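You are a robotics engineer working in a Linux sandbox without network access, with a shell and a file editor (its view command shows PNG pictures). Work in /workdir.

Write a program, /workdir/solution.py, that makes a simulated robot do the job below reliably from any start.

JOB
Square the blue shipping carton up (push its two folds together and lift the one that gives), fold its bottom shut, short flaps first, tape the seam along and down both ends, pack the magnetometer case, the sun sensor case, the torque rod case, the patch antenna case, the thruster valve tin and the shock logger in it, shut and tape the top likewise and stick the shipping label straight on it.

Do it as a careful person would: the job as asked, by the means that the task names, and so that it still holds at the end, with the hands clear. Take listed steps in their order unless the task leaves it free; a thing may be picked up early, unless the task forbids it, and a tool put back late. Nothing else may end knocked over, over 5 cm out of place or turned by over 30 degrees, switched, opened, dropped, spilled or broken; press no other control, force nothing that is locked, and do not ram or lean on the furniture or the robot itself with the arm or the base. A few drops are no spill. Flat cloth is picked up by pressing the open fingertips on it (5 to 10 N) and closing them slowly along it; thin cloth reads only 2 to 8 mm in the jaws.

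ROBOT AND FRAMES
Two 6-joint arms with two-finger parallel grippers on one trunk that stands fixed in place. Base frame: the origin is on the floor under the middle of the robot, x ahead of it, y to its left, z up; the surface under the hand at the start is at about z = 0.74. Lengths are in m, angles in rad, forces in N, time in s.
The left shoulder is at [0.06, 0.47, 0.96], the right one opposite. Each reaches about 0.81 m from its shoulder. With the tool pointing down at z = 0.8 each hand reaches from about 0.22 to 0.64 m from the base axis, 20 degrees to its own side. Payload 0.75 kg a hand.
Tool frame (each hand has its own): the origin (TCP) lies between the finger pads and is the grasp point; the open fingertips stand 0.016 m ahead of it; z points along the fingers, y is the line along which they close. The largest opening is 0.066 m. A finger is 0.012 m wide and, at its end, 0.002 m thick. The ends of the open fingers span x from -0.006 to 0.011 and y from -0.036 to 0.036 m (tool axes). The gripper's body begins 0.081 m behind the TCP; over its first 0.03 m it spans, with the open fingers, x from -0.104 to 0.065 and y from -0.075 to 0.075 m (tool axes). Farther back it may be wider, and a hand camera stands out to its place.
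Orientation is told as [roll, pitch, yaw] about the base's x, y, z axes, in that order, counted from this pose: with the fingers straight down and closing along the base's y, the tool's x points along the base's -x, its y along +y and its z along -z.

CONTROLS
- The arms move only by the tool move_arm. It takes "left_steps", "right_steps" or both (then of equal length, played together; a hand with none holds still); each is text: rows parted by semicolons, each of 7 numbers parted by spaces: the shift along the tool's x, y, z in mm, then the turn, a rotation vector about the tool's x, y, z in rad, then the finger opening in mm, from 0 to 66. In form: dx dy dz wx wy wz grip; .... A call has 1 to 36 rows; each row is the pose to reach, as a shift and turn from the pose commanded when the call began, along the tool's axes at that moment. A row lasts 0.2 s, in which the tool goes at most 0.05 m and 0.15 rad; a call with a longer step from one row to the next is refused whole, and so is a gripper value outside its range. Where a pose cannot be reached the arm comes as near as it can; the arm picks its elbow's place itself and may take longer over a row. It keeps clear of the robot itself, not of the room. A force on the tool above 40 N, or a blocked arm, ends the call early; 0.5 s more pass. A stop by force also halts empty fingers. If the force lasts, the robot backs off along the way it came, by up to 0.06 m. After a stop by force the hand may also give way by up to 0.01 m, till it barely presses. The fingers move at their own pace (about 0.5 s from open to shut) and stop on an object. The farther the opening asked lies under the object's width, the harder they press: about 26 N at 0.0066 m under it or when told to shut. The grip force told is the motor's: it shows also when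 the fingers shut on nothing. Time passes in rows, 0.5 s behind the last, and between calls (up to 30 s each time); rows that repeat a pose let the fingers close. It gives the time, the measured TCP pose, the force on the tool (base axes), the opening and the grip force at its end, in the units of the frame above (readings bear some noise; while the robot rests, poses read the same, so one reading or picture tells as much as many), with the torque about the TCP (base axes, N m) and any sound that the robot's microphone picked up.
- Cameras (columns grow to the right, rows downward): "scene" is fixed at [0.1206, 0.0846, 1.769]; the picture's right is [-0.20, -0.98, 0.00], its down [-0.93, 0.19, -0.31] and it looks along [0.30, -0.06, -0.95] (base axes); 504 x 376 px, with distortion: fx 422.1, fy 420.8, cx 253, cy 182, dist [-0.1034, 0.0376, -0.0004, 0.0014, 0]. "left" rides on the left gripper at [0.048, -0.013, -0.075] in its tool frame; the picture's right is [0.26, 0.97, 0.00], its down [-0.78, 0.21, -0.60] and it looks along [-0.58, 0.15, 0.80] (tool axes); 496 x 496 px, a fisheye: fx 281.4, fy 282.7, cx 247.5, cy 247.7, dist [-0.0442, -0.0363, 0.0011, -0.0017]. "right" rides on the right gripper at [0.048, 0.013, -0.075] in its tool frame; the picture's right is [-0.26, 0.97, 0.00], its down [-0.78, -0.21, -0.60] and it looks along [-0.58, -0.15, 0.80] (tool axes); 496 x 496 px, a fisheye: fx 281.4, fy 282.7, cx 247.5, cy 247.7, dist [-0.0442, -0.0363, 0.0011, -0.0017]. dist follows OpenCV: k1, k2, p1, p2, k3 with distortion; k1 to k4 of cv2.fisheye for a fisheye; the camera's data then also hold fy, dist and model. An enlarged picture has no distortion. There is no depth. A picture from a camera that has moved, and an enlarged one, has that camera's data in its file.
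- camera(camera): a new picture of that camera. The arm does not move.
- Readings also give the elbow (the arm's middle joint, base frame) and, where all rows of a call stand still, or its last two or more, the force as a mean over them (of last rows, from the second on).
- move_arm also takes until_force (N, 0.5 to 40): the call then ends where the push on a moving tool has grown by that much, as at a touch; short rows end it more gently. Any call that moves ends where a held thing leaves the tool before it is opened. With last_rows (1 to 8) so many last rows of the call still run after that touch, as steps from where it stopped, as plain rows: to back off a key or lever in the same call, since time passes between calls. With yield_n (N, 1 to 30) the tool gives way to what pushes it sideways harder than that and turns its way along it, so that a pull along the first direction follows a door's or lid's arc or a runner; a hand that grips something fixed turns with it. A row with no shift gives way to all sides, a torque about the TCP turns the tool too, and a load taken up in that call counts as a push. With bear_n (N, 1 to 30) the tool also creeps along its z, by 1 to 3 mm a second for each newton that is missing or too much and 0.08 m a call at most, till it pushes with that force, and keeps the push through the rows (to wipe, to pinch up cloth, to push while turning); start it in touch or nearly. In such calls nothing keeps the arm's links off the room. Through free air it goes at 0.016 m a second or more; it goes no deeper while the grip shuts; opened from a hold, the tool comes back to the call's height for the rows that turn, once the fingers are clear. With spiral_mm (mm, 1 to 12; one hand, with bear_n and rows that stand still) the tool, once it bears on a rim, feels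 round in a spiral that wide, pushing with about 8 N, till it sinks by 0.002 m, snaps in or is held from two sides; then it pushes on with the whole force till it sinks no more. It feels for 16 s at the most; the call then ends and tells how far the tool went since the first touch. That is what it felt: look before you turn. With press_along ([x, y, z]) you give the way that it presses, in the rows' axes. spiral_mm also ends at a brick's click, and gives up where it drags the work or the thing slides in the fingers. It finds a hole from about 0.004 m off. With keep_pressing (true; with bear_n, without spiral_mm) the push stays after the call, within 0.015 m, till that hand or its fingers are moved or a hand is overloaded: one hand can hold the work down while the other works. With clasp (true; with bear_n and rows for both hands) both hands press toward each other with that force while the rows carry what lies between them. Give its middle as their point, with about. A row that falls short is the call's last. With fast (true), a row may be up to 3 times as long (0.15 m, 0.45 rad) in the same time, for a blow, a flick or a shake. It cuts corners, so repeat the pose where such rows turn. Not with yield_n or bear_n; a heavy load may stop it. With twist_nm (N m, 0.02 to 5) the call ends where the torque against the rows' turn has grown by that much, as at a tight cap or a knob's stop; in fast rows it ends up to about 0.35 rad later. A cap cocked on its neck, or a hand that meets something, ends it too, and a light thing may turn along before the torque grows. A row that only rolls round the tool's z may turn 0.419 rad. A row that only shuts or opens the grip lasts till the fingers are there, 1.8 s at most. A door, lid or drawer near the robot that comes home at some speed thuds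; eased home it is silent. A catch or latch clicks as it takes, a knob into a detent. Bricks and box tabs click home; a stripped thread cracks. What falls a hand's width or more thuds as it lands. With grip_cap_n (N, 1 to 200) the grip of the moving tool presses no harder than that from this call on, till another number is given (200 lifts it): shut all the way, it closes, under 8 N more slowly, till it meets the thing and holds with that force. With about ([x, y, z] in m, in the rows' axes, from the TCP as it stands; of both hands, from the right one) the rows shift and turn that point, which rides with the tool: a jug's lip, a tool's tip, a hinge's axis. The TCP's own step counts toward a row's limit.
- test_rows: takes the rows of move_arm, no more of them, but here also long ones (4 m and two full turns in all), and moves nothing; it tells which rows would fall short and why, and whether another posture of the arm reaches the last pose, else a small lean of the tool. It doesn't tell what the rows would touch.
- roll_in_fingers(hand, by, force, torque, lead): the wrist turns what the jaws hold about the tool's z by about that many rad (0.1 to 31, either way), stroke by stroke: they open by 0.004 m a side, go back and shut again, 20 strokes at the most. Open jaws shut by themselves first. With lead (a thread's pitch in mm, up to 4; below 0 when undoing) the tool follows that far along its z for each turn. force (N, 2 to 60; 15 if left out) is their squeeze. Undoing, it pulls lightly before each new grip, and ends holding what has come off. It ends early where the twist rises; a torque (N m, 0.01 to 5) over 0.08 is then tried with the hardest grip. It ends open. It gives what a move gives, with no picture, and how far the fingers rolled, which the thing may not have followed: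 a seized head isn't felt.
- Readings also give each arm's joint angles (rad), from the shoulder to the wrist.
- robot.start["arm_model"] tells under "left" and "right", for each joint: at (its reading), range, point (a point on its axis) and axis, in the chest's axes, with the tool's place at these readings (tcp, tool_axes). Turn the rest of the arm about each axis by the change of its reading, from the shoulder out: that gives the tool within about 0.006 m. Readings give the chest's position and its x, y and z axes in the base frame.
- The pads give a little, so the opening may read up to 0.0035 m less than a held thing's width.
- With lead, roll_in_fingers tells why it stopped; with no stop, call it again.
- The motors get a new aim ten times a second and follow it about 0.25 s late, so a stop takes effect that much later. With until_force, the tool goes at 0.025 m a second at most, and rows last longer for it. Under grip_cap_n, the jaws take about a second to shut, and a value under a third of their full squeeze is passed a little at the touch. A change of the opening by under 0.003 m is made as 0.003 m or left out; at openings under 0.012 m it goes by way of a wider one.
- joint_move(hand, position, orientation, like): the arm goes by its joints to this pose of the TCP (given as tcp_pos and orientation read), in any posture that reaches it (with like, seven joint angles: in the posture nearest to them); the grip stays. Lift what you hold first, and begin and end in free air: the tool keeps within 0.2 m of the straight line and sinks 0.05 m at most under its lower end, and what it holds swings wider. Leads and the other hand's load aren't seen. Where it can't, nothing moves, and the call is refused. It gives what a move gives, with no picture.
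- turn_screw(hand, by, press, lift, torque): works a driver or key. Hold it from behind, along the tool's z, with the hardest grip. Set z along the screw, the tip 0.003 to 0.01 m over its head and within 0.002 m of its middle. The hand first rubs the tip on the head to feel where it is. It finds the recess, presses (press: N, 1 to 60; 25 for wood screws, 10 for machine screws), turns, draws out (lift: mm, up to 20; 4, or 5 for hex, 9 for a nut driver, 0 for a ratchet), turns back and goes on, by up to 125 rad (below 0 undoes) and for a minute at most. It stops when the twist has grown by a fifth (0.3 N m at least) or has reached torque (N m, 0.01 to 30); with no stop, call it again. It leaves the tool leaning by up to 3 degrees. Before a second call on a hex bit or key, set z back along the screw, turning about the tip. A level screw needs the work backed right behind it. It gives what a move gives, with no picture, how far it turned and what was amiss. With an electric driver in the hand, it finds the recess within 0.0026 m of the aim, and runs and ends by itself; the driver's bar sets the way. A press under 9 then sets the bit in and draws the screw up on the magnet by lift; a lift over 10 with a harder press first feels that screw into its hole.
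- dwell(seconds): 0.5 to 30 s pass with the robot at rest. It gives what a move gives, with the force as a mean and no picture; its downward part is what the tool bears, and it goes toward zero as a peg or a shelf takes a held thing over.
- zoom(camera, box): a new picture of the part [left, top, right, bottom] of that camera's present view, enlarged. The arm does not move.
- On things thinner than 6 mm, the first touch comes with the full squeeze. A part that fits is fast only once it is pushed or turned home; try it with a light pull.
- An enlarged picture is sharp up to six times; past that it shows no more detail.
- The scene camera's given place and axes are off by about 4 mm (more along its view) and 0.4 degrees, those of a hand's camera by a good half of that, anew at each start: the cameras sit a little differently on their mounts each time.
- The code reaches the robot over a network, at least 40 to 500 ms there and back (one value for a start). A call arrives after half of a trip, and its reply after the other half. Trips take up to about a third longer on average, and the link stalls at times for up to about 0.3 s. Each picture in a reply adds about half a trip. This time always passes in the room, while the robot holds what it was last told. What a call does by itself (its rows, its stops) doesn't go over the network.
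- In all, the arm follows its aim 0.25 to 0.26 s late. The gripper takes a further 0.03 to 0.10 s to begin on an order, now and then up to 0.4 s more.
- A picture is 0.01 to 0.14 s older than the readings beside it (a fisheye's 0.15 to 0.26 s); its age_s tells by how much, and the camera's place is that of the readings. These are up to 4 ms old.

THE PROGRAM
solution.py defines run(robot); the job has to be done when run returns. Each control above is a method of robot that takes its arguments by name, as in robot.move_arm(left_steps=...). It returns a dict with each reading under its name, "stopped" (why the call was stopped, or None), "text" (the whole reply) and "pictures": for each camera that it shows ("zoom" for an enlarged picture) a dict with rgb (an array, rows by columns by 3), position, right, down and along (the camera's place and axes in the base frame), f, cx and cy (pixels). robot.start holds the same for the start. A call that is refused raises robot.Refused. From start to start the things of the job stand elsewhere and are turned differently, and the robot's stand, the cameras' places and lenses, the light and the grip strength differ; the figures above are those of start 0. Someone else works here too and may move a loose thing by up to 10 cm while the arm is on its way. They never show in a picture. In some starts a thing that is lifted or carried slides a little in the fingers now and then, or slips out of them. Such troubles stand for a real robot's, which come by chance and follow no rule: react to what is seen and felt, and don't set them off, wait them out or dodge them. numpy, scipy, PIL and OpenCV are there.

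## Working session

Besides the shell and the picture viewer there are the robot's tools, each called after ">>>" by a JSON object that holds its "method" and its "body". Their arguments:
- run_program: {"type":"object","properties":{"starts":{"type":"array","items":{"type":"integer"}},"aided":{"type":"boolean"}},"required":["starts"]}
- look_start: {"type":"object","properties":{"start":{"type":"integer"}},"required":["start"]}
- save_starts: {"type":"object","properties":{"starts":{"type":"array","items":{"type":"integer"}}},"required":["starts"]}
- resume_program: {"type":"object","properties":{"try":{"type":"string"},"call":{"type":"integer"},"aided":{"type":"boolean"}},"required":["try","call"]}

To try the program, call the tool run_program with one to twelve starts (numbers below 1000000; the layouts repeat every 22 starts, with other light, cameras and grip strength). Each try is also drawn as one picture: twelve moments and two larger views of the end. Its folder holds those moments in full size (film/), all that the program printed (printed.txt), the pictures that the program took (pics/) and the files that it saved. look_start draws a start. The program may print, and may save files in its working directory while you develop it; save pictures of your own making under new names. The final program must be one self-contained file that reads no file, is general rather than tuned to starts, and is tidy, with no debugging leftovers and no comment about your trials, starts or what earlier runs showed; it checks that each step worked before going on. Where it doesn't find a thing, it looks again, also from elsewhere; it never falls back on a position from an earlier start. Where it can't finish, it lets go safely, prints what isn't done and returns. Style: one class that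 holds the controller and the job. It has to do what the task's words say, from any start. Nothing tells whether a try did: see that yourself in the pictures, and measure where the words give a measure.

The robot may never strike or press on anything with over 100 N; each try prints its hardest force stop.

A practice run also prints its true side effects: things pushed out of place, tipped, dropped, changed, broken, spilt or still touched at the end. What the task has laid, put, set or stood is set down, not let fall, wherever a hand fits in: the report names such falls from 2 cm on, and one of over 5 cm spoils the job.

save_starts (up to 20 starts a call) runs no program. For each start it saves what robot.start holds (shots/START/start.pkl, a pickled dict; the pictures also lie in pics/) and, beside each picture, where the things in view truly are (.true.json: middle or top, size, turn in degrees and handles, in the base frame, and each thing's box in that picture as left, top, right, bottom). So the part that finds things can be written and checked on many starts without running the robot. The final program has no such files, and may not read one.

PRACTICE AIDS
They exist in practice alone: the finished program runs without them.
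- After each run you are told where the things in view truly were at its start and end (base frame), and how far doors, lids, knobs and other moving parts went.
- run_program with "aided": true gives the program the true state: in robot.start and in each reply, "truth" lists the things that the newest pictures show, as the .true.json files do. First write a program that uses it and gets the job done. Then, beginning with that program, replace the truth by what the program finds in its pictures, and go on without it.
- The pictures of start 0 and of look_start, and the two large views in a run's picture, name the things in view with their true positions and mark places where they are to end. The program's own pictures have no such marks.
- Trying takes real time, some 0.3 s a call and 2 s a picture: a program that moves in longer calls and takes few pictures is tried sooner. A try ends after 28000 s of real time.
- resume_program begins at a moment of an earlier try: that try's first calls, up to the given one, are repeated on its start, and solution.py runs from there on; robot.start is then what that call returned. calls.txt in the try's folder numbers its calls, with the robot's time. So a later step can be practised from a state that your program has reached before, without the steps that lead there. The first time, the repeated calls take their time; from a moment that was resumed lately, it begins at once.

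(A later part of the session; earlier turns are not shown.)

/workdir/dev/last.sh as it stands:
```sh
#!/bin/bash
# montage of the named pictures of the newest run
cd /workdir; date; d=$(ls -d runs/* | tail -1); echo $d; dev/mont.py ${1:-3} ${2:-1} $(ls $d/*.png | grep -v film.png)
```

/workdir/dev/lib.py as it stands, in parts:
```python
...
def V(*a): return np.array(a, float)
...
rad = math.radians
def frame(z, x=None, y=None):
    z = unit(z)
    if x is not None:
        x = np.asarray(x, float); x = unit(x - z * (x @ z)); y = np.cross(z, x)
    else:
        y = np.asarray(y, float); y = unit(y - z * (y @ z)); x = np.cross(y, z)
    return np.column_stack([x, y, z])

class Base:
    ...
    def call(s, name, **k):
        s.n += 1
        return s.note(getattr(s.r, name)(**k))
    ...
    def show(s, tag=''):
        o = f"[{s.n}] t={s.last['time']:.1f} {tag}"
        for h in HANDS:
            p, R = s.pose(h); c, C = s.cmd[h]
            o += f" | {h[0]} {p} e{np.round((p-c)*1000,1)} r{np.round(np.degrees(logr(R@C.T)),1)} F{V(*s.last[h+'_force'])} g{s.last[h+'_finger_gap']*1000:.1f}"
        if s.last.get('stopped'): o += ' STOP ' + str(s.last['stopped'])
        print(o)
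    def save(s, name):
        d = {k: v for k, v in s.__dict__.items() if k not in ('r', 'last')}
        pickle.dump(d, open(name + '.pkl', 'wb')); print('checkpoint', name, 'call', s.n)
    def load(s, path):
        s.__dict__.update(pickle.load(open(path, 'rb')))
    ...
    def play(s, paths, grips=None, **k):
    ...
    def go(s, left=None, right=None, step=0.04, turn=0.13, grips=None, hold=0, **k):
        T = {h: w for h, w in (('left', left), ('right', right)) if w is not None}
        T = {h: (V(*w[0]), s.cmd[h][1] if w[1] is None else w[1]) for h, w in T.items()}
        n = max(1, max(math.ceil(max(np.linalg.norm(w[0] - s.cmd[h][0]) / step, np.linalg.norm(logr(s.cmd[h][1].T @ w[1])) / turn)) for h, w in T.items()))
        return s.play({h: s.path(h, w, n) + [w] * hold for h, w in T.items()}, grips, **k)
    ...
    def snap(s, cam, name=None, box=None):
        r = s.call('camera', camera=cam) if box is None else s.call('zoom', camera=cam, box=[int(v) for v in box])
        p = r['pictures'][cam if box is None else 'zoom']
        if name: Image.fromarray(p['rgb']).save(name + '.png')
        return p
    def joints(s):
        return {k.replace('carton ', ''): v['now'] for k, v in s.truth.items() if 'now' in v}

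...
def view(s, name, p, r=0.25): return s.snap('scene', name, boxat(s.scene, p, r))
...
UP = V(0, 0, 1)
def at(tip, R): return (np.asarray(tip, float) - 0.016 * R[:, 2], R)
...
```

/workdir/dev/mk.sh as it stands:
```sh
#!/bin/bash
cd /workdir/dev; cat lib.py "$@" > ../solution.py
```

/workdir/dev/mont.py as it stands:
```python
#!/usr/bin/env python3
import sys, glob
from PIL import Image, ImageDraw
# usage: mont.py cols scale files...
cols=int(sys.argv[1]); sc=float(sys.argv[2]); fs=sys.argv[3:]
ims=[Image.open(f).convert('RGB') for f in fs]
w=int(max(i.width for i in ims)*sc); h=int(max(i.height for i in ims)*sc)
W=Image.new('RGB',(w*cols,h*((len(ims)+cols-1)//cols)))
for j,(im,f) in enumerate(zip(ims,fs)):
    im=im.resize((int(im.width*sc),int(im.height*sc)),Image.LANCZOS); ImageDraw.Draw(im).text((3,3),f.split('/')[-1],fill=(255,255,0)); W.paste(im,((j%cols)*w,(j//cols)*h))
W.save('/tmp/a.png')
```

>>> {"method": "run_program", "body": {"starts": [2], "aided": true}}

```text
start 2: the program ran to its end; ended at 24 s after 21 calls; force stops 0; side effects: ship carton is still touched; ship carton right is still touched; ship carton back is still touched; ship carton left is still touched; picture: runs/011_start2/film.png
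truly, at the start (base frame, m): blue shipping carton middle [0.418, 0.073, 0.742], turned -103.0 degrees; magnetometer case middle [0.372, 0.307, 0.754], turned 64.0 degrees; blue shipping carton inside top [0.374, 0.083, 0.828], turned -103.0 degrees; sun sensor case middle [0.615, 0.26, 0.753], turned -177.0 degrees; torque rod case middle [0.668, 0.43, 0.754], turned -19.0 degrees; patch antenna case middle [0.534, 0.288, 0.751], turned 175.0 degrees; thruster valve tin middle [0.454, 0.323, 0.756], turned -95.0 degrees; shock logger middle [0.411, 0.509, 0.75], turned -163.0 degrees; shipping label middle [0.696, -0.345, 0.815], turned -66.0 degrees; blue shipping carton back bottom flap middle [0.288, -0.072, 0.752], turned to 0.0 degrees (shut 90.0, open 0.0); blue shipping carton back wall middle [0.38, -0.093, 0.752], turned to 178.0 degrees (shut 90.0, open 0.0); blue shipping carton front bottom flap middle [0.326, 0.094, 0.742], turned to 0.0 degrees (shut 90.0, open 0.0); blue shipping carton left bottom flap middle [0.338, 0.127, 0.749], turned to 0.0 degrees (shut 90.0, open 0.0); blue shipping carton back top flap middle [0.471, -0.114, 0.752], turned to 0.0 degrees (shut 90.0, open 0.0); blue shipping carton left wall middle [0.426, 0.107, 0.749], turned to 2.0 degrees (shut 90.0, open 0.0); blue shipping carton front top flap middle [0.509, 0.052, 0.742], turned to 0.0 degrees (shut 90.0, open 0.0)
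truly, at the end (base frame, m): blue shipping carton middle [0.426, 0.076, 0.742], turned -105.0 degrees; magnetometer case middle [0.372, 0.307, 0.754], turned 64.0 degrees; blue shipping carton inside top [0.383, 0.087, 0.828], turned -105.0 degrees; sun sensor case middle [0.615, 0.26, 0.753], turned -177.0 degrees; torque rod case middle [0.668, 0.43, 0.754], turned -19.0 degrees; patch antenna case middle [0.534, 0.288, 0.751], turned 175.0 degrees; thruster valve tin middle [0.454, 0.323, 0.756], turned -95.0 degrees; shock logger middle [0.411, 0.509, 0.75], turned -163.0 degrees; shipping label middle [0.696, -0.345, 0.815], turned -66.0 degrees; blue shipping carton left wall middle [0.436, 0.111, 0.761], turned to 10.5 degrees (shut 90.0, open 0.0); blue shipping carton right wall middle [0.374, -0.122, 0.757], turned to 10.5 degrees (shut 90.0, open 0.0); blue shipping carton back wall middle [0.384, -0.086, 0.777], turned to 169.5 degrees (shut 90.0, open 0.0); blue shipping carton left top flap middle [0.523, 0.088, 0.761], turned to 0.0 degrees (shut 90.0, open 0.0); blue shipping carton right bottom flap middle [0.288, -0.098, 0.757], turned to -0.0 degrees (shut 90.0, open 0.0); blue shipping carton left bottom flap middle [0.349, 0.134, 0.761], turned to 0.0 degrees (shut 90.0, open 0.0); blue shipping carton back bottom flap middle [0.293, -0.062, 0.777], turned to 0.0 degrees (shut 90.0, open 0.0)
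truly, parts that move: blue shipping carton back bottom flap turns from 90 (shut) to 0 (open) degrees: 0 at the start, 0 to 0 on the way, 0 at the end; blue shipping carton back wall turns from 90 (shut) to 0 (open) degrees: 178 at the start, 169.5 to 178 on the way, 169.5 at the end; blue shipping carton front bottom flap turns from 90 (shut) to 0 (open) degrees: 0 at the start, 0 to 0 on the way, 0 at the end; blue shipping carton left bottom flap turns from 90 (shut) to 0 (open) degrees: 0 at the start, 0 to 0 on the way, 0 at the end; blue shipping carton back top flap turns from 90 (shut) to 0 (open) degrees: 0 at the start, 0 to 0 on the way, 0 at the end; blue shipping carton left wall turns from 90 (shut) to 0 (open) degrees: 2 at the start, 2 to 10.5 on the way, 10.5 at the end; blue shipping carton front top flap turns from 90 (shut) to 0 (open) degrees: 0 at the start, 0 to 0 on the way, 0 at the end; blue shipping carton left top flap turns from 90 (shut) to 0 (open) degrees: 0 at the start, 0 to 0 on the way, 0 at the end
[0.445 0.206 0.735]
[ 0.348 -0.223  0.741]
checkpoint c1 call 5
[9] t=12.7  | l [0.447 0.192 0.75 ] e[2.4 5.3 6.8] r[ 0.2 -0.1  0.4] F[-3.4  8.2  6.5] g0.0 | r [ 0.352 -0.221  0.765] e[ -3.5  -7.2 -13.6] r[-1.1  1.4  0.7] F[ 2.4 -5.5 -3.1] g0.0
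[0.445 0.186 0.735] [ 0.353 -0.215  0.75 ]
[10] t=14.5  | l [0.45  0.194 0.749] e[ 6.5 11.6  6.5] r[ 0.4 -0.5  0.4] F[-3.9 14.   9.2] g0.0 | r [ 0.353 -0.218  0.761] e[ -0.7 -12.3  -3.8] r[-0.6  0.1  0.3] F[ -7.7 -16.4   2.8] g0.0
[0.448 0.187 0.735] [ 0.354 -0.212  0.746] 0 2.0
[12] t=16.3  | l [0.453 0.197 0.749] e[10.4 17.4  6.6] r[ 0.6 -0.7  0.8] F[-2.  17.7 13. ] g0.0 | r [ 0.355 -0.214  0.76 ] e[ -0.5 -18.3  -4.4] r[-1.   0.5 -0.1] F[-10.5 -26.9   7.6] g0.0
[0.452 0.19  0.735] [ 0.357 -0.209  0.745] 0 2.0
[14] t=17.9  | l [0.455 0.198 0.749] e[12.3 20.   6.4] r[ 0.7 -0.8  1.1] F[-2.5 21.8 12.4] g0.0 | r [ 0.356 -0.212  0.761] e[ -1.3 -21.4  -8.7] r[-1.4  0.7 -0.1] F[-10.2 -26.9   2.7] g0.0
[0.453 0.192 0.735] [ 0.357 -0.207  0.746] 0 2.1
[16] t=19.7  | l [0.456 0.199 0.75 ] e[14.2 21.5  6.8] r[ 0.9 -1.   1.3] F[-1.  20.8  8.4] g0.0 | r [ 0.352 -0.21   0.762] e[ -5.7 -20.6 -18. ] r[-2.1  2.1 -0.7] F[ -5.7 -20.6  -2.4] g0.0
[0.455 0.193 0.735] [ 0.353 -0.204  0.747] 0 2.3
[18] t=21.9  | l [0.457 0.199 0.75 ] e[14.6 22.1  6.7] r[ 0.9 -1.   1.4] F[-1.5 21.   9.1] g0.0 | r [ 0.35  -0.208  0.772] e[ -7.5 -20.9 -23. ] r[-2.4  2.7 -0.6] F[ -5.2 -18.3  -4.6] g0.0
[0.455 0.193 0.735] [ 0.351 -0.203  0.757] 0 5.6
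[20] t=24.1  | l [0.457 0.199 0.749] e[15.3 23.   6.6] r[ 0.9 -1.   1.4] F[-0.7 21.4 10.3] g0.0 | r [ 0.352 -0.206  0.786] e[ -6.8 -22.7 -23.6] r[-2.7  2.8 -0.5] F[ -5.6 -21.9  -2.6] g0.0
[0.456 0.192 0.735] [ 0.353 -0.201  0.771] 0 10.5
```

```bash
cd /workdir/dev; cat > e4.py <<'EOF'
def run(robot):
    s = Base(robot); s.n=21
    s.snap('scene')
    c=s.truth['carton']; C=V(*c['centre']); C[2]=0.74; a=rad(c['yaw']); ex=V(math.cos(a),math.sin(a),0); ey=np.cross(UP,ex)
    def T(t): return frame(ex*math.sin(rad(t))-UP*math.cos(rad(t)), y=-ex)
    s.grip={'left':0,'right':0}
    s.cmd={'left':(V(0.457,0.199,0.749)-V(15.3,23,6.6)/1000,T(25)),'right':(V(0.352,-0.206,0.786)+V(6.8,22.7,23.6)/1000,T(-22))}
    def poses(t,sh,tl,tr,r=0.17):
        L=C-ex*(0.122-sh); L[2]=0.736
        H=C+ex*(0.12+sh); H[2]=0.7435
        return at(L,T(tl)),at(H+r*(ex*math.cos(rad(t))+UP*math.sin(rad(t))),T(tr))
    def run_(seq,name):
        P=[poses(*q) for q in seq]
        s.play({'left':[p[0] for p in P],'right':[p[1] for p in P]}); s.show(); s.view(name,C+ex*0.08+UP*0.05,0.24); print(seq[-1],s.truth['carton']['tilt'], s.joints())
    run_([(t,0.01,25,-22-(t-20),0.155) for t in range(22,45,3)],'a')
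    run_([(t,0.01+(t-45)*0.002,25+(t-45)*0.5,-45-(t-45)*0.5,0.158) for t in range(47,75,3)],'b')
    run_([(t,0.01+(t-45)*0.002,25+(t-45)*0.5,-45-(t-45)*0.5,0.158) for t in range(77,93,3)],'c')
    s.save('c2')
    s.go(right=(s.cmd['right'][0]+ex*0.15,None),step=0.015); s.view('d',C+ex*0.08+UP*0.05,0.24); print(s.joints())
    s.call('dwell',seconds=10); s.view('e',C+ex*0.08+UP*0.05,0.24); print(s.joints())
EOF
./mk.sh e4.py
```

```text
(no output)
```

>>> {"method": "resume_program", "body": {"try": "011_start2", "call": 21, "aided": true}}

```text
start 2: the program crashed; ended at 27 s after 2 calls; force stops 0; side effects: ship carton right is still touched; ship carton left is still touched; picture: runs/012_start2/film.png
truly, at the start (base frame, m): blue shipping carton middle [0.418, 0.073, 0.742], turned -103.0 degrees; magnetometer case middle [0.372, 0.307, 0.754], turned 64.0 degrees; blue shipping carton inside top [0.374, 0.083, 0.828], turned -103.0 degrees; sun sensor case middle [0.615, 0.26, 0.753], turned -177.0 degrees; torque rod case middle [0.668, 0.43, 0.754], turned -19.0 degrees; patch antenna case middle [0.534, 0.288, 0.751], turned 175.0 degrees; thruster valve tin middle [0.454, 0.323, 0.756], turned -95.0 degrees; shock logger middle [0.411, 0.509, 0.75], turned -163.0 degrees; shipping label middle [0.696, -0.345, 0.815], turned -66.0 degrees; blue shipping carton back bottom flap middle [0.288, -0.072, 0.752], turned to 0.0 degrees (shut 90.0, open 0.0); blue shipping carton back wall middle [0.38, -0.093, 0.752], turned to 178.0 degrees (shut 90.0, open 0.0); blue shipping carton front bottom flap middle [0.326, 0.094, 0.742], turned to 0.0 degrees (shut 90.0, open 0.0); blue shipping carton left bottom flap middle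 [0.338, 0.127, 0.749], turned to 0.0 degrees (shut 90.0, open 0.0); blue shipping carton back top flap middle [0.471, -0.114, 0.752], turned to 0.0 degrees (shut 90.0, open 0.0); blue shipping carton left wall middle [0.426, 0.107, 0.749], turned to 2.0 degrees (shut 90.0, open 0.0); blue shipping carton front top flap middle [0.509, 0.052, 0.742], turned to 0.0 degrees (shut 90.0, open 0.0)
truly, at the end (base frame, m): blue shipping carton middle [0.431, 0.082, 0.743], turned -105.0 degrees; magnetometer case middle [0.372, 0.307, 0.754], turned 64.0 degrees; blue shipping carton inside top [0.387, 0.092, 0.83], turned -105.0 degrees; sun sensor case middle [0.615, 0.26, 0.753], turned -177.0 degrees; torque rod case middle [0.668, 0.43, 0.754], turned -19.0 degrees; patch antenna case middle [0.534, 0.288, 0.751], turned 175.0 degrees; thruster valve tin middle [0.454, 0.323, 0.756], turned -95.0 degrees; shock logger middle [0.411, 0.509, 0.75], turned -163.0 degrees; shipping label middle [0.696, -0.345, 0.815], turned -66.0 degrees; blue shipping carton left wall middle [0.445, 0.136, 0.803], turned to 40.7 degrees (shut 90.0, open 0.0); blue shipping carton right wall middle [0.382, -0.098, 0.797], turned to 40.7 degrees (shut 90.0, open 0.0); blue shipping carton left top flap middle [0.532, 0.112, 0.803], turned to 0.0 degrees (shut 90.0, open 0.0); blue shipping carton left bottom flap middle [0.358, 0.159, 0.803], turned to 0.0 degrees (shut 90.0, open 0.0); blue shipping carton right bottom flap middle [0.295, -0.075, 0.797], turned to -0.0 degrees (shut 90.0, open 0.0); blue shipping carton back wall middle [0.397, -0.044, 0.856], turned to 139.3 degrees (shut 90.0, open 0.0); blue shipping carton front top flap middle [0.521, 0.057, 0.744], turned to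 0.6 degrees (shut 90.0, open 0.0)
truly, parts that move: blue shipping carton back bottom flap turns from 90 (shut) to 0 (open) degrees: 0 at the start, 0 to 0 on the way, 0 at the end; blue shipping carton back wall turns from 90 (shut) to 0 (open) degrees: 178 at the start, 139.3 to 178 on the way, 139.3 at the end; blue shipping carton front bottom flap turns from 90 (shut) to 0 (open) degrees: 0 at the start, 0 to 0 on the way, 0 at the end; blue shipping carton left bottom flap turns from 90 (shut) to 0 (open) degrees: 0 at the start, 0 to 0 on the way, 0 at the end; blue shipping carton back top flap turns from 90 (shut) to 0 (open) degrees: 0 at the start, 0 to 0 on the way, 0 at the end; blue shipping carton left wall turns from 90 (shut) to 0 (open) degrees: 2 at the start, 2 to 40.7 on the way, 40.7 at the end; blue shipping carton front top flap turns from 90 (shut) to 0 (open) degrees: 0 at the start, 0 to 0.6 on the way, 0.6 at the end; blue shipping carton left top flap turns from 90 (shut) to 0 (open) degrees: 0 at the start, 0 to 0 on the way, 0 at the end
[23] t=26.9  | l [0.463 0.206 0.752] e[ 6.  14.9  1.3] r[ 1.1 -0.3  2.9] F[-3.  11.1  1. ] g0.0 | r [ 0.362 -0.174  0.856] e[ 1.6 -4.3 -4.8] r[-0.6  0.   1.9] F[ 1.8 -4.9  2.7] g0.0
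Traceback (most recent call last):
  File "solution.py", line 191, in run
    run_([(t,0.01,25,-22-(t-20),0.155) for t in range(22,45,3)],'a')
    ~~~~^^^^^^^^^^^^^^^^^^^^^^^^^^^^^^^^^^^^^^^^^^^^^^^^^^^^^^^^^^^^
  File "solution.py", line 190, in run_
    s.play({'left':[p[0] for p in P],'right':[p[1] for p in P]}); s.show(); s.view(name,C+ex*0.08+UP*0.05,0.24); print(seq[-1],s.truth['carton']['tilt'], s.joints())
                                                                            ~~~~~~^^^^^^^^^^^^^^^^^^^^^^^^^^^^^
  File "solution.py", line 161, in view
    def view(s, name, p, r=0.25): return s.snap('scene', name, boxat(s.scene, p, r))
                                                               ~~~~~^^^^^^^^^^^^^^^
  File "solution.py", line 149, in boxat
    u = project(c, p)[0]; k = c['f'] * r / np.linalg.norm(np.asarray(p) - c['position'])
        ~~~~~~~^^^^^^
  File "solution.py", line 123, in project
    P = np.atleast_2d(np.asarray(P, float)) - c['position']
                                              ~^^^^^^^^^^^^
TypeError: 'NoneType' object is not subscriptable
```

```bash
/workdir/dev/last.sh 3 1
```

```text
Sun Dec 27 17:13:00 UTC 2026
runs/012_start2Traceback (most recent call last):
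  File "/workdir/dev/mont.py", line 7, in <module>
    w=int(max(i.width for i in ims)*sc); h=int(max(i.height for i in ims)*sc)
          ~~~^^^^^^^^^^^^^^^^^^^^^^
ValueError: max() iterable argument is empty
```

View /tmp/a.png

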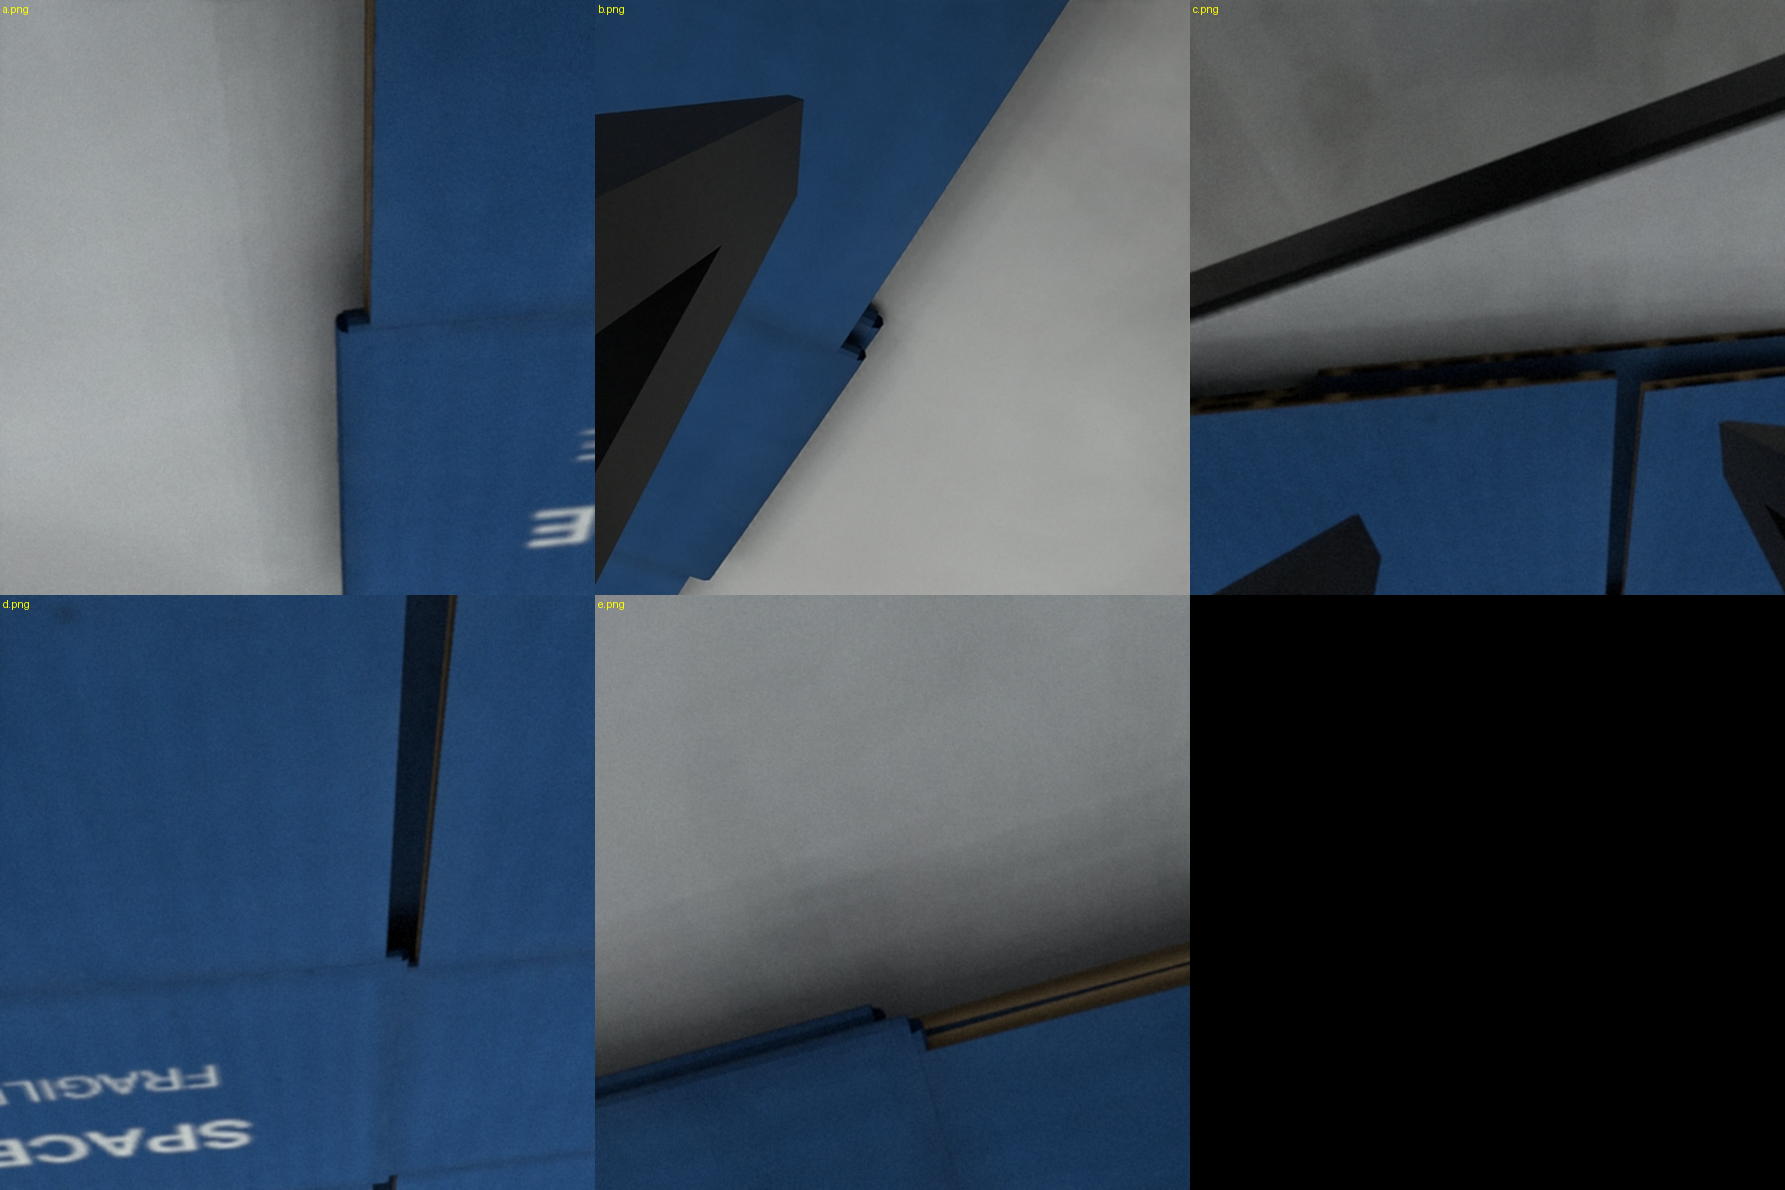

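```bash
cd /workdir/dev; sed -i "s/^    s.snap('scene')$/    s.scene=s.snap('scene')/" e4.py; ./mk.sh e4.py; sed -i 's#^cd /workdir; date;#cd /workdir; rm -f /tmp/a.png; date;#' last.sh
```

```text
(no output)
```

>>> {"method": "resume_program", "body": {"try": "011_start2", "call": 21, "aided": true}}

```text
start 2: the program ran to its end; ended at 46 s after 11 calls; force stops 0; side effects: ship carton is still touched; picture: runs/013_start2/film.png
truly, at the start (base frame, m): blue shipping carton middle [0.418, 0.073, 0.742], turned -103.0 degrees; magnetometer case middle [0.372, 0.307, 0.754], turned 64.0 degrees; blue shipping carton inside top [0.374, 0.083, 0.828], turned -103.0 degrees; sun sensor case middle [0.615, 0.26, 0.753], turned -177.0 degrees; torque rod case middle [0.668, 0.43, 0.754], turned -19.0 degrees; patch antenna case middle [0.534, 0.288, 0.751], turned 175.0 degrees; thruster valve tin middle [0.454, 0.323, 0.756], turned -95.0 degrees; shock logger middle [0.411, 0.509, 0.75], turned -163.0 degrees; shipping label middle [0.696, -0.345, 0.815], turned -66.0 degrees; blue shipping carton back bottom flap middle [0.288, -0.072, 0.752], turned to 0.0 degrees (shut 90.0, open 0.0); blue shipping carton back wall middle [0.38, -0.093, 0.752], turned to 178.0 degrees (shut 90.0, open 0.0); blue shipping carton front bottom flap middle [0.326, 0.094, 0.742], turned to 0.0 degrees (shut 90.0, open 0.0); blue shipping carton left bottom flap middle [0.338, 0.127, 0.749], turned to 0.0 degrees (shut 90.0, open 0.0); blue shipping carton back top flap middle [0.471, -0.114, 0.752], turned to 0.0 degrees (shut 90.0, open 0.0); blue shipping carton left wall middle [0.426, 0.107, 0.749], turned to 2.0 degrees (shut 90.0, open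 0.0); blue shipping carton front top flap middle [0.509, 0.052, 0.742], turned to 0.0 degrees (shut 90.0, open 0.0)
truly, at the end (base frame, m): blue shipping carton middle [0.404, -0.018, 0.748], turned -104.0 degrees; magnetometer case middle [0.372, 0.307, 0.754], turned 64.0 degrees; blue shipping carton inside top [0.355, -0.007, 0.832], turned -104.0 degrees; sun sensor case middle [0.615, 0.26, 0.753], turned -177.0 degrees; torque rod case middle [0.668, 0.43, 0.754], turned -19.0 degrees; patch antenna case middle [0.534, 0.288, 0.751], turned 175.0 degrees; thruster valve tin middle [0.454, 0.323, 0.756], turned -95.0 degrees; shock logger middle [0.411, 0.509, 0.75], turned -163.0 degrees; shipping label middle [0.696, -0.345, 0.815], turned -66.0 degrees; blue shipping carton left wall middle [0.411, 0.021, 0.778], turned to 18.1 degrees (shut 90.0, open 0.0); blue shipping carton left top flap middle [0.498, 0.0, 0.783], turned to 0.1 degrees (shut 90.0, open 0.0); blue shipping carton left bottom flap middle [0.324, 0.042, 0.773], turned to -1.0 degrees (shut 90.0, open 0.0); blue shipping carton front top flap middle [0.495, -0.04, 0.754], turned to 0.2 degrees (shut 90.0, open 0.0); blue shipping carton right wall middle [0.354, -0.214, 0.774], turned to 18.1 degrees (shut 90.0, open 0.0); blue shipping carton back wall middle [0.362, -0.175, 0.804], turned to 161.9 degrees (shut 90.0, open 0.0); blue shipping carton front bottom flap middle [0.313, 0.004, 0.743], turned to 1.7 degrees (shut 90.0, open 0.0)
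truly, parts that move: blue shipping carton back bottom flap turns from 90 (shut) to 0 (open) degrees: 0 at the start, 0 to 0 on the way, 0 at the end; blue shipping carton back wall turns from 90 (shut) to 0 (open) degrees: 178 at the start, 137.3 to 178 on the way, 161.9 at the end; blue shipping carton front bottom flap turns from 90 (shut) to 0 (open) degrees: 0 at the start, 0 to 1.7 on the way, 1.7 at the end; blue shipping carton left bottom flap turns from 90 (shut) to 0 (open) degrees: 0 at the start, -1 to 0 on the way, -1 at the end; blue shipping carton back top flap turns from 90 (shut) to 0 (open) degrees: 0 at the start, -1.7 to 0 on the way, -1.7 at the end; blue shipping carton left wall turns from 90 (shut) to 0 (open) degrees: 2 at the start, 2 to 42.7 on the way, 18.1 at the end; blue shipping carton front top flap turns from 90 (shut) to 0 (open) degrees: 0 at the start, 0 to 0.6 on the way, 0.2 at the end; blue shipping carton right wall turns from 90 (shut) to 0 (open) degrees: 10.4 at the start, 10.4 to 42.7 on the way, 18.1 at the end
[23] t=26.8  | l [0.463 0.207 0.752] e[ 6.5 16.3  1.6] r[ 1.2 -0.4  2.9] F[-2.8 11.6  1. ] g0.0 | r [ 0.361 -0.174  0.857] e[ 1.3 -3.8 -4. ] r[-0.6 -0.1  2.1] F[ 1.5 -5.   3.1] g0.0
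(43, 0.01, 25, -45, 0.155) 1 {'left wall': 40.7, 'right wall': 40.7, 'back wall': 139.3, 'left top flap': 0.0, 'right bottom flap': -0.0, 'left bottom flap': 0.0, 'back bottom flap': 0.0, 'back top flap': 0.0, 'front top flap': 0.6, 'right top flap': -0.0}
[25] t=29.7  | l [0.447 0.144 0.75 ] e[4.  6.3 1.4] r[1.1 0.  2.6] F[-5.8  3.8  0.9] g0.0 | r [ 0.362 -0.162  0.9  ] e[-0.2 -0.8 -3.5] r[-0.3  0.2  2.3] F[ 2.9  1.6 -1.4] g0.0
(74, 0.068, 39.5, -59.5, 0.158) 17 {'left wall': 37.8, 'right wall': 37.8, 'back wall': 142.2, 'left top flap': 0.0, 'right bottom flap': -0.0, 'left bottom flap': 0.0, 'back bottom flap': 0.0, 'back top flap': 0.0, 'front top flap': 0.6, 'right top flap': -0.0}
[27] t=31.9  | l [0.439 0.111 0.747] e[5.  5.8 0.6] r[ 1.1 -0.2  2.5] F[-4.5  4.9  0.5] g0.0 | r [ 0.367 -0.15   0.912] e[ 1.  -0.6  4.3] r[-0.1 -0.7  2. ] F[-0.9 -2.4  1.8] g0.0
(92, 0.104, 48.5, -68.5, 0.158) 29 {'left wall': 30.7, 'right wall': 30.7, 'back wall': 149.3, 'left top flap': 0.0, 'right bottom flap': -0.0, 'left bottom flap': 0.0, 'back bottom flap': 0.0, 'back top flap': 0.0, 'front top flap': 0.6, 'right top flap': -0.0}
checkpoint c2 call 28
{'left wall': 17.6, 'right wall': 17.6, 'back wall': 162.4, 'left top flap': 0.1, 'right bottom flap': -0.0, 'left bottom flap': -1.0, 'back bottom flap': 0.0, 'back top flap': -1.7, 'front top flap': 0.2, 'right top flap': 2.6, 'front bottom flap': 1.7}
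{'left wall': 18.1, 'right wall': 18.1, 'back wall': 161.9, 'left top flap': 0.1, 'right bottom flap': -0.0, 'left bottom flap': -1.0, 'back bottom flap': 0.0, 'back top flap': -1.7, 'front top flap': 0.2, 'right top flap': 2.6, 'front bottom flap': 1.7}
```

```bash
/workdir/dev/last.sh 3 0.9
```

```text
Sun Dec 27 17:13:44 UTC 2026
runs/013_start2
```

View /tmp/a.png

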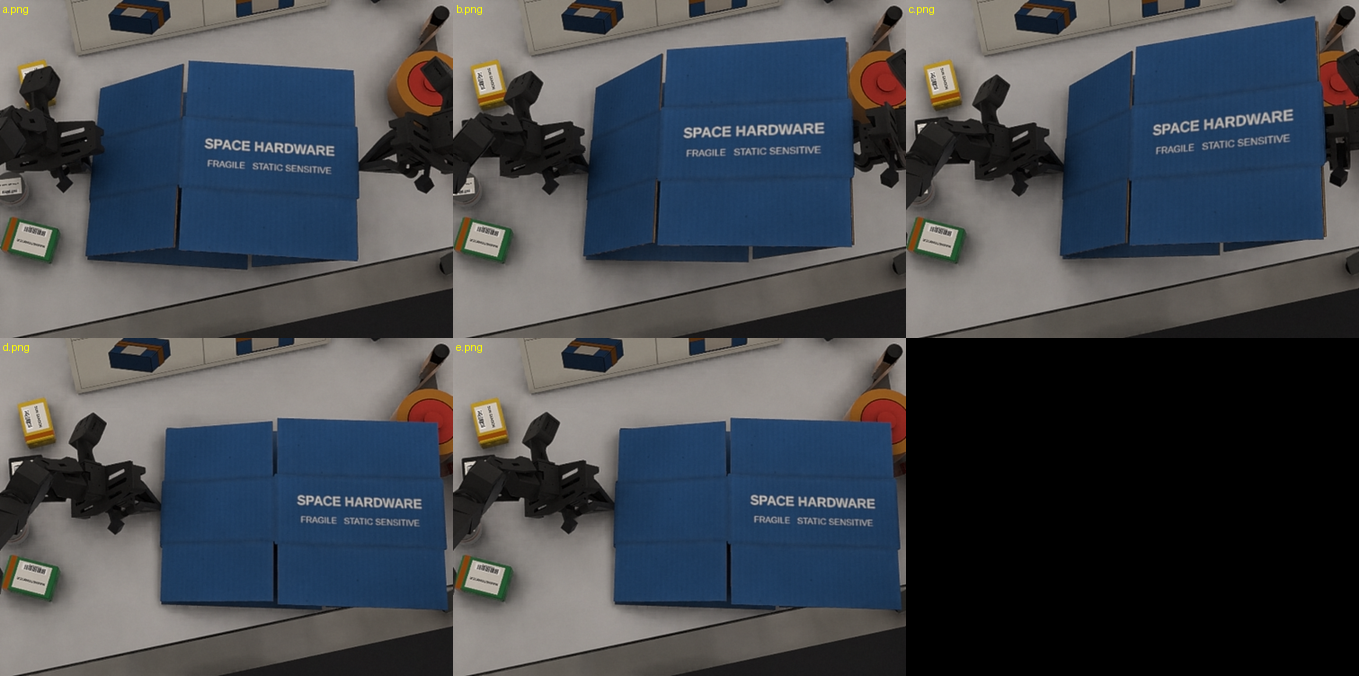

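```bash
cd /workdir/dev; cat > e4.py <<'EOF'
def run(robot):
    s = Base(robot); s.n=21
    s.scene=s.snap('scene')
    c=s.truth['carton']; C=V(*c['centre']); C[2]=0.74; a=rad(c['yaw']); ex=V(math.cos(a),math.sin(a),0); ey=np.cross(UP,ex)
    def T(t): return frame(ex*math.sin(rad(t))-UP*math.cos(rad(t)), y=-ex)
    s.grip={'left':0,'right':0}
    s.cmd={'left':(V(0.457,0.199,0.749)-V(15.3,23,6.6)/1000,T(25)),'right':(V(0.352,-0.206,0.786)+V(6.8,22.7,23.6)/1000,T(-22))}
    def poses(t,sh,tl,tr,r=0.17):
        L=C-ex*(0.122-sh-0.008); L[2]=0.734
        H=C+ex*(0.12+sh); H[2]=0.7435
        R=T(tr)
        return at(L,T(tl)),at(H+r*(ex*math.cos(rad(t))+UP*math.sin(rad(t)))+R[:,2]*0.008,R)
    def run_(seq,name):
        P=[poses(*q) for q in seq]
        s.play({'left':[p[0] for p in P],'right':[p[1] for p in P]}); s.show(); s.view(name,C+ex*0.08+UP*0.05,0.24); print(seq[-1],s.truth['carton']['tilt'], s.joints()['left wall'])
    run_([(t,0.0,25,-22+(t-20)*0.5,0.16) for t in range(22,45,3)],'a')
    run_([(t,(t-45)*0.002,25+(t-45)*0.5,-10+(t-45)*0.3,0.165) for t in range(47,75,3)],'b')
    run_([(t,(t-45)*0.002,25+(t-45)*0.5,-10+(t-45)*0.3,0.168) for t in range(77,93,3)],'c')
    s.save('c2')
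    run_([(t,0.094,50,-10+(t-45)*0.3,0.168) for t in range(95,105,3)],'d')
    s.go(right=(s.cmd['right'][0]+ex*0.13,None),step=0.015); s.view('e',C+ex*0.08+UP*0.05,0.24); print(s.joints())
EOF
./mk.sh e4.py
```

```text
(no output)
```

>>> {"method": "resume_program", "body": {"try": "011_start2", "call": 21, "aided": true}}

```text
start 2: the program ran to its end; ended at 37 s after 11 calls; force stops 0; side effects: ship carton back is still touched; ship carton left is still touched; picture: runs/014_start2/film.png
truly, at the start (base frame, m): blue shipping carton middle [0.418, 0.073, 0.742], turned -103.0 degrees; magnetometer case middle [0.372, 0.307, 0.754], turned 64.0 degrees; blue shipping carton inside top [0.374, 0.083, 0.828], turned -103.0 degrees; sun sensor case middle [0.615, 0.26, 0.753], turned -177.0 degrees; torque rod case middle [0.668, 0.43, 0.754], turned -19.0 degrees; patch antenna case middle [0.534, 0.288, 0.751], turned 175.0 degrees; thruster valve tin middle [0.454, 0.323, 0.756], turned -95.0 degrees; shock logger middle [0.411, 0.509, 0.75], turned -163.0 degrees; shipping label middle [0.696, -0.345, 0.815], turned -66.0 degrees; blue shipping carton back bottom flap middle [0.288, -0.072, 0.752], turned to 0.0 degrees (shut 90.0, open 0.0); blue shipping carton back wall middle [0.38, -0.093, 0.752], turned to 178.0 degrees (shut 90.0, open 0.0); blue shipping carton front bottom flap middle [0.326, 0.094, 0.742], turned to 0.0 degrees (shut 90.0, open 0.0); blue shipping carton left bottom flap middle [0.338, 0.127, 0.749], turned to 0.0 degrees (shut 90.0, open 0.0); blue shipping carton back top flap middle [0.471, -0.114, 0.752], turned to 0.0 degrees (shut 90.0, open 0.0); blue shipping carton left wall middle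 [0.426, 0.107, 0.749], turned to 2.0 degrees (shut 90.0, open 0.0); blue shipping carton front top flap middle [0.509, 0.052, 0.742], turned to 0.0 degrees (shut 90.0, open 0.0)
truly, at the end (base frame, m): blue shipping carton middle [0.409, -0.018, 0.742], turned -106.0 degrees; magnetometer case middle [0.372, 0.307, 0.754], turned 64.0 degrees; sun sensor case middle [0.615, 0.26, 0.753], turned -177.0 degrees; torque rod case middle [0.668, 0.43, 0.754], turned -19.0 degrees; patch antenna case middle [0.534, 0.288, 0.751], turned 175.0 degrees; thruster valve tin middle [0.454, 0.323, 0.756], turned -95.0 degrees; shock logger middle [0.411, 0.509, 0.75], turned -163.0 degrees; shipping label middle [0.696, -0.345, 0.815], turned -66.0 degrees; blue shipping carton left wall middle [0.43, 0.055, 0.817], turned to 57.6 degrees (shut 90.0, open 0.0); blue shipping carton right wall middle [0.363, -0.179, 0.814], turned to 57.6 degrees (shut 90.0, open 0.0); blue shipping carton back wall middle [0.384, -0.106, 0.889], turned to 122.4 degrees (shut 90.0, open 0.0); blue shipping carton left top flap middle [0.516, 0.03, 0.817], turned to 0.0 degrees (shut 90.0, open 0.0); blue shipping carton left bottom flap middle [0.343, 0.079, 0.817], turned to 0.0 degrees (shut 90.0, open 0.0); blue shipping carton right bottom flap middle [0.276, -0.154, 0.814], turned to -0.0 degrees (shut 90.0, open 0.0); blue shipping carton right top flap middle [0.449, -0.204, 0.814], turned to -0.0 degrees (shut 90.0, open 0.0); blue shipping carton back bottom flap middle [0.294, -0.08, 0.889], turned to 0.0 degrees (shut 90.0, open 0.0)
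truly, parts that move: blue shipping carton back bottom flap turns from 90 (shut) to 0 (open) degrees: 0 at the start, 0 to 0 on the way, 0 at the end; blue shipping carton back wall turns from 90 (shut) to 0 (open) degrees: 178 at the start, 75.2 to 178 on the way, 122.4 at the end; blue shipping carton front bottom flap turns from 90 (shut) to 0 (open) degrees: 0 at the start, 0 to 0 on the way, 0 at the end; blue shipping carton left bottom flap turns from 90 (shut) to 0 (open) degrees: 0 at the start, 0 to 0 on the way, 0 at the end; blue shipping carton back top flap turns from 90 (shut) to 0 (open) degrees: 0 at the start, 0 to 0 on the way, 0 at the end; blue shipping carton left wall turns from 90 (shut) to 0 (open) degrees: 2 at the start, 2 to 104.8 on the way, 57.6 at the end; blue shipping carton front top flap turns from 90 (shut) to 0 (open) degrees: 0 at the start, 0 to 0 on the way, 0 at the end; blue shipping carton right wall turns from 90 (shut) to 0 (open) degrees: 10.4 at the start, 10.4 to 104.8 on the way, 57.6 at the end
[23] t=26.8  | l [0.463 0.208 0.75 ] e[ 5.6 15.4  1.1] r[ 1.2 -0.4  2.8] F[-2.9 13.5  0.8] g0.0 | r [ 0.363 -0.169  0.851] e[ -1.7 -14.4  -9.1] r[-1.5  0.8  1.7] F[ -5.4 -13.7   4.1] g0.0
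(43, 0.0, 25, -10.5, 0.16) 0 34.2
[25] t=29.7  | l [0.451 0.153 0.747] e[ 8.3 13.3  0.2] r[ 1.4 -0.3  3. ] F[-4.2  9.5  0.7] g0.0 | r [ 0.368 -0.146  0.916] e[ 0.3 -6.2  5.9] r[ 0.4 -0.8  2. ] F[-4.4 -8.8  5.4] g0.0
(74, 0.058, 39.5, -1.3000000000000007, 0.165) 1 69.8
[27] t=31.9  | l [0.44  0.113 0.746] e[5.3 6.  1. ] r[ 1.1 -0.2  2.6] F[-4.2  5.8  0.8] g0.0 | r [ 0.371 -0.127  0.924] e[-1.4 -2.8  5.1] r[ 0.6 -0.7  2.1] F[-4.7 -6.9  2.5] g0.0
(92, 0.094, 48.5, 4.1, 0.168) 1 91.8
checkpoint c2 call 28
[29] t=33.7  | l [0.439 0.112 0.746] e[4.7 4.7 1.9] r[0.6 0.1 2.6] F[-3.2  6.3  0.6] g0.0 | r [ 0.38  -0.095  0.92 ] e[-1.9 -4.9  5.4] r[ 0.4 -0.5  2. ] F[-5.4 -9.4  2.6] g0.0
(104, 0.094, 50, 7.699999999999999, 0.168) 2 104.8
{'left wall': 57.6, 'right wall': 57.6, 'back wall': 122.4, 'left top flap': 0.0, 'right bottom flap': -0.0, 'left bottom flap': 0.0, 'back bottom flap': 0.0, 'back top flap': 0.0, 'right top flap': -0.0}
```

```bash
/workdir/dev/last.sh 3 0.8
```

```text
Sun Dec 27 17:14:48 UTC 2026
runs/014_start2
```

View /tmp/a.png

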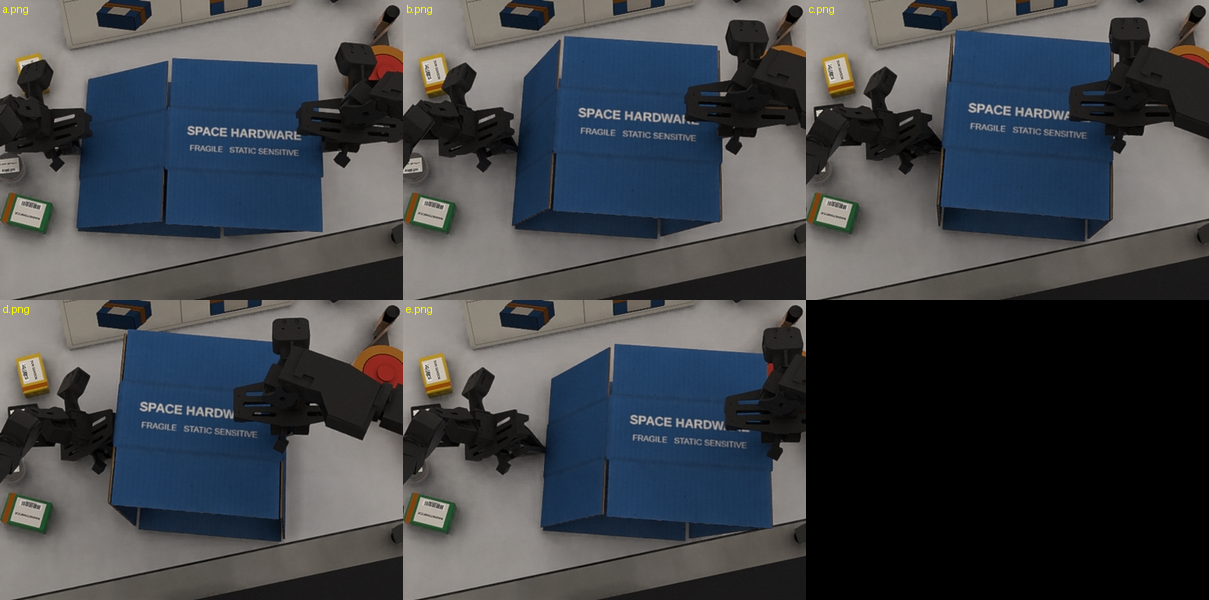

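```bash
cd /workdir/dev; cat > e4.py <<'EOF'
def run(robot):
    s = Base(robot); s.load('/workdir/runs/014_start2/c2.pkl')
    c=s.truth['carton']; C=V(*c['centre']); C[2]=0.74; a=rad(c['yaw']); ex=V(math.cos(a),math.sin(a),0); ey=np.cross(UP,ex)
    def T(t): return frame(ex*math.sin(rad(t))-UP*math.cos(rad(t)), y=-ex)
    H=C+ex*0.12; H[2]=0.7435
    def P(t,tr,r): R=T(tr); return at(H+r*(ex*math.cos(rad(t))+UP*math.sin(rad(t)))+R[:,2]*0.008,R)
    def rep(name): s.show(); s.view(name,C+UP*0.05,0.24); c=s.truth['carton']; print(c['centre'],c['tilt'], s.joints()['left wall'],s.joints()['right wall'])
    s.go(right=P(100,30,0.15),step=0.008,turn=0.06); rep('a')
    s.go(left=(s.cmd['left'][0]-ex*0.04+UP*0.02,None),step=0.01); s.go(left=(s.cmd['left'][0]-ex*0.15+UP*0.2,None)); rep('b')
    for i,top in enumerate([135,150,165]):
        s.play({'right':[P(t,30,0.155) for t in range(103,top+1,4)]}); rep('c%d'%i)
        s.play({'right':[P(t,30,0.172) for t in range(top,100,-4)]}); rep('d%d'%i)
        s.play({'right':[P(t,30,0.172) for t in range(100,60,-4)]}); rep('e%d'%i)
        s.play({'right':[P(t,30,0.165) for t in range(64,100,4)]})
EOF
./mk.sh e4.py
```

```text
(no output)
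```

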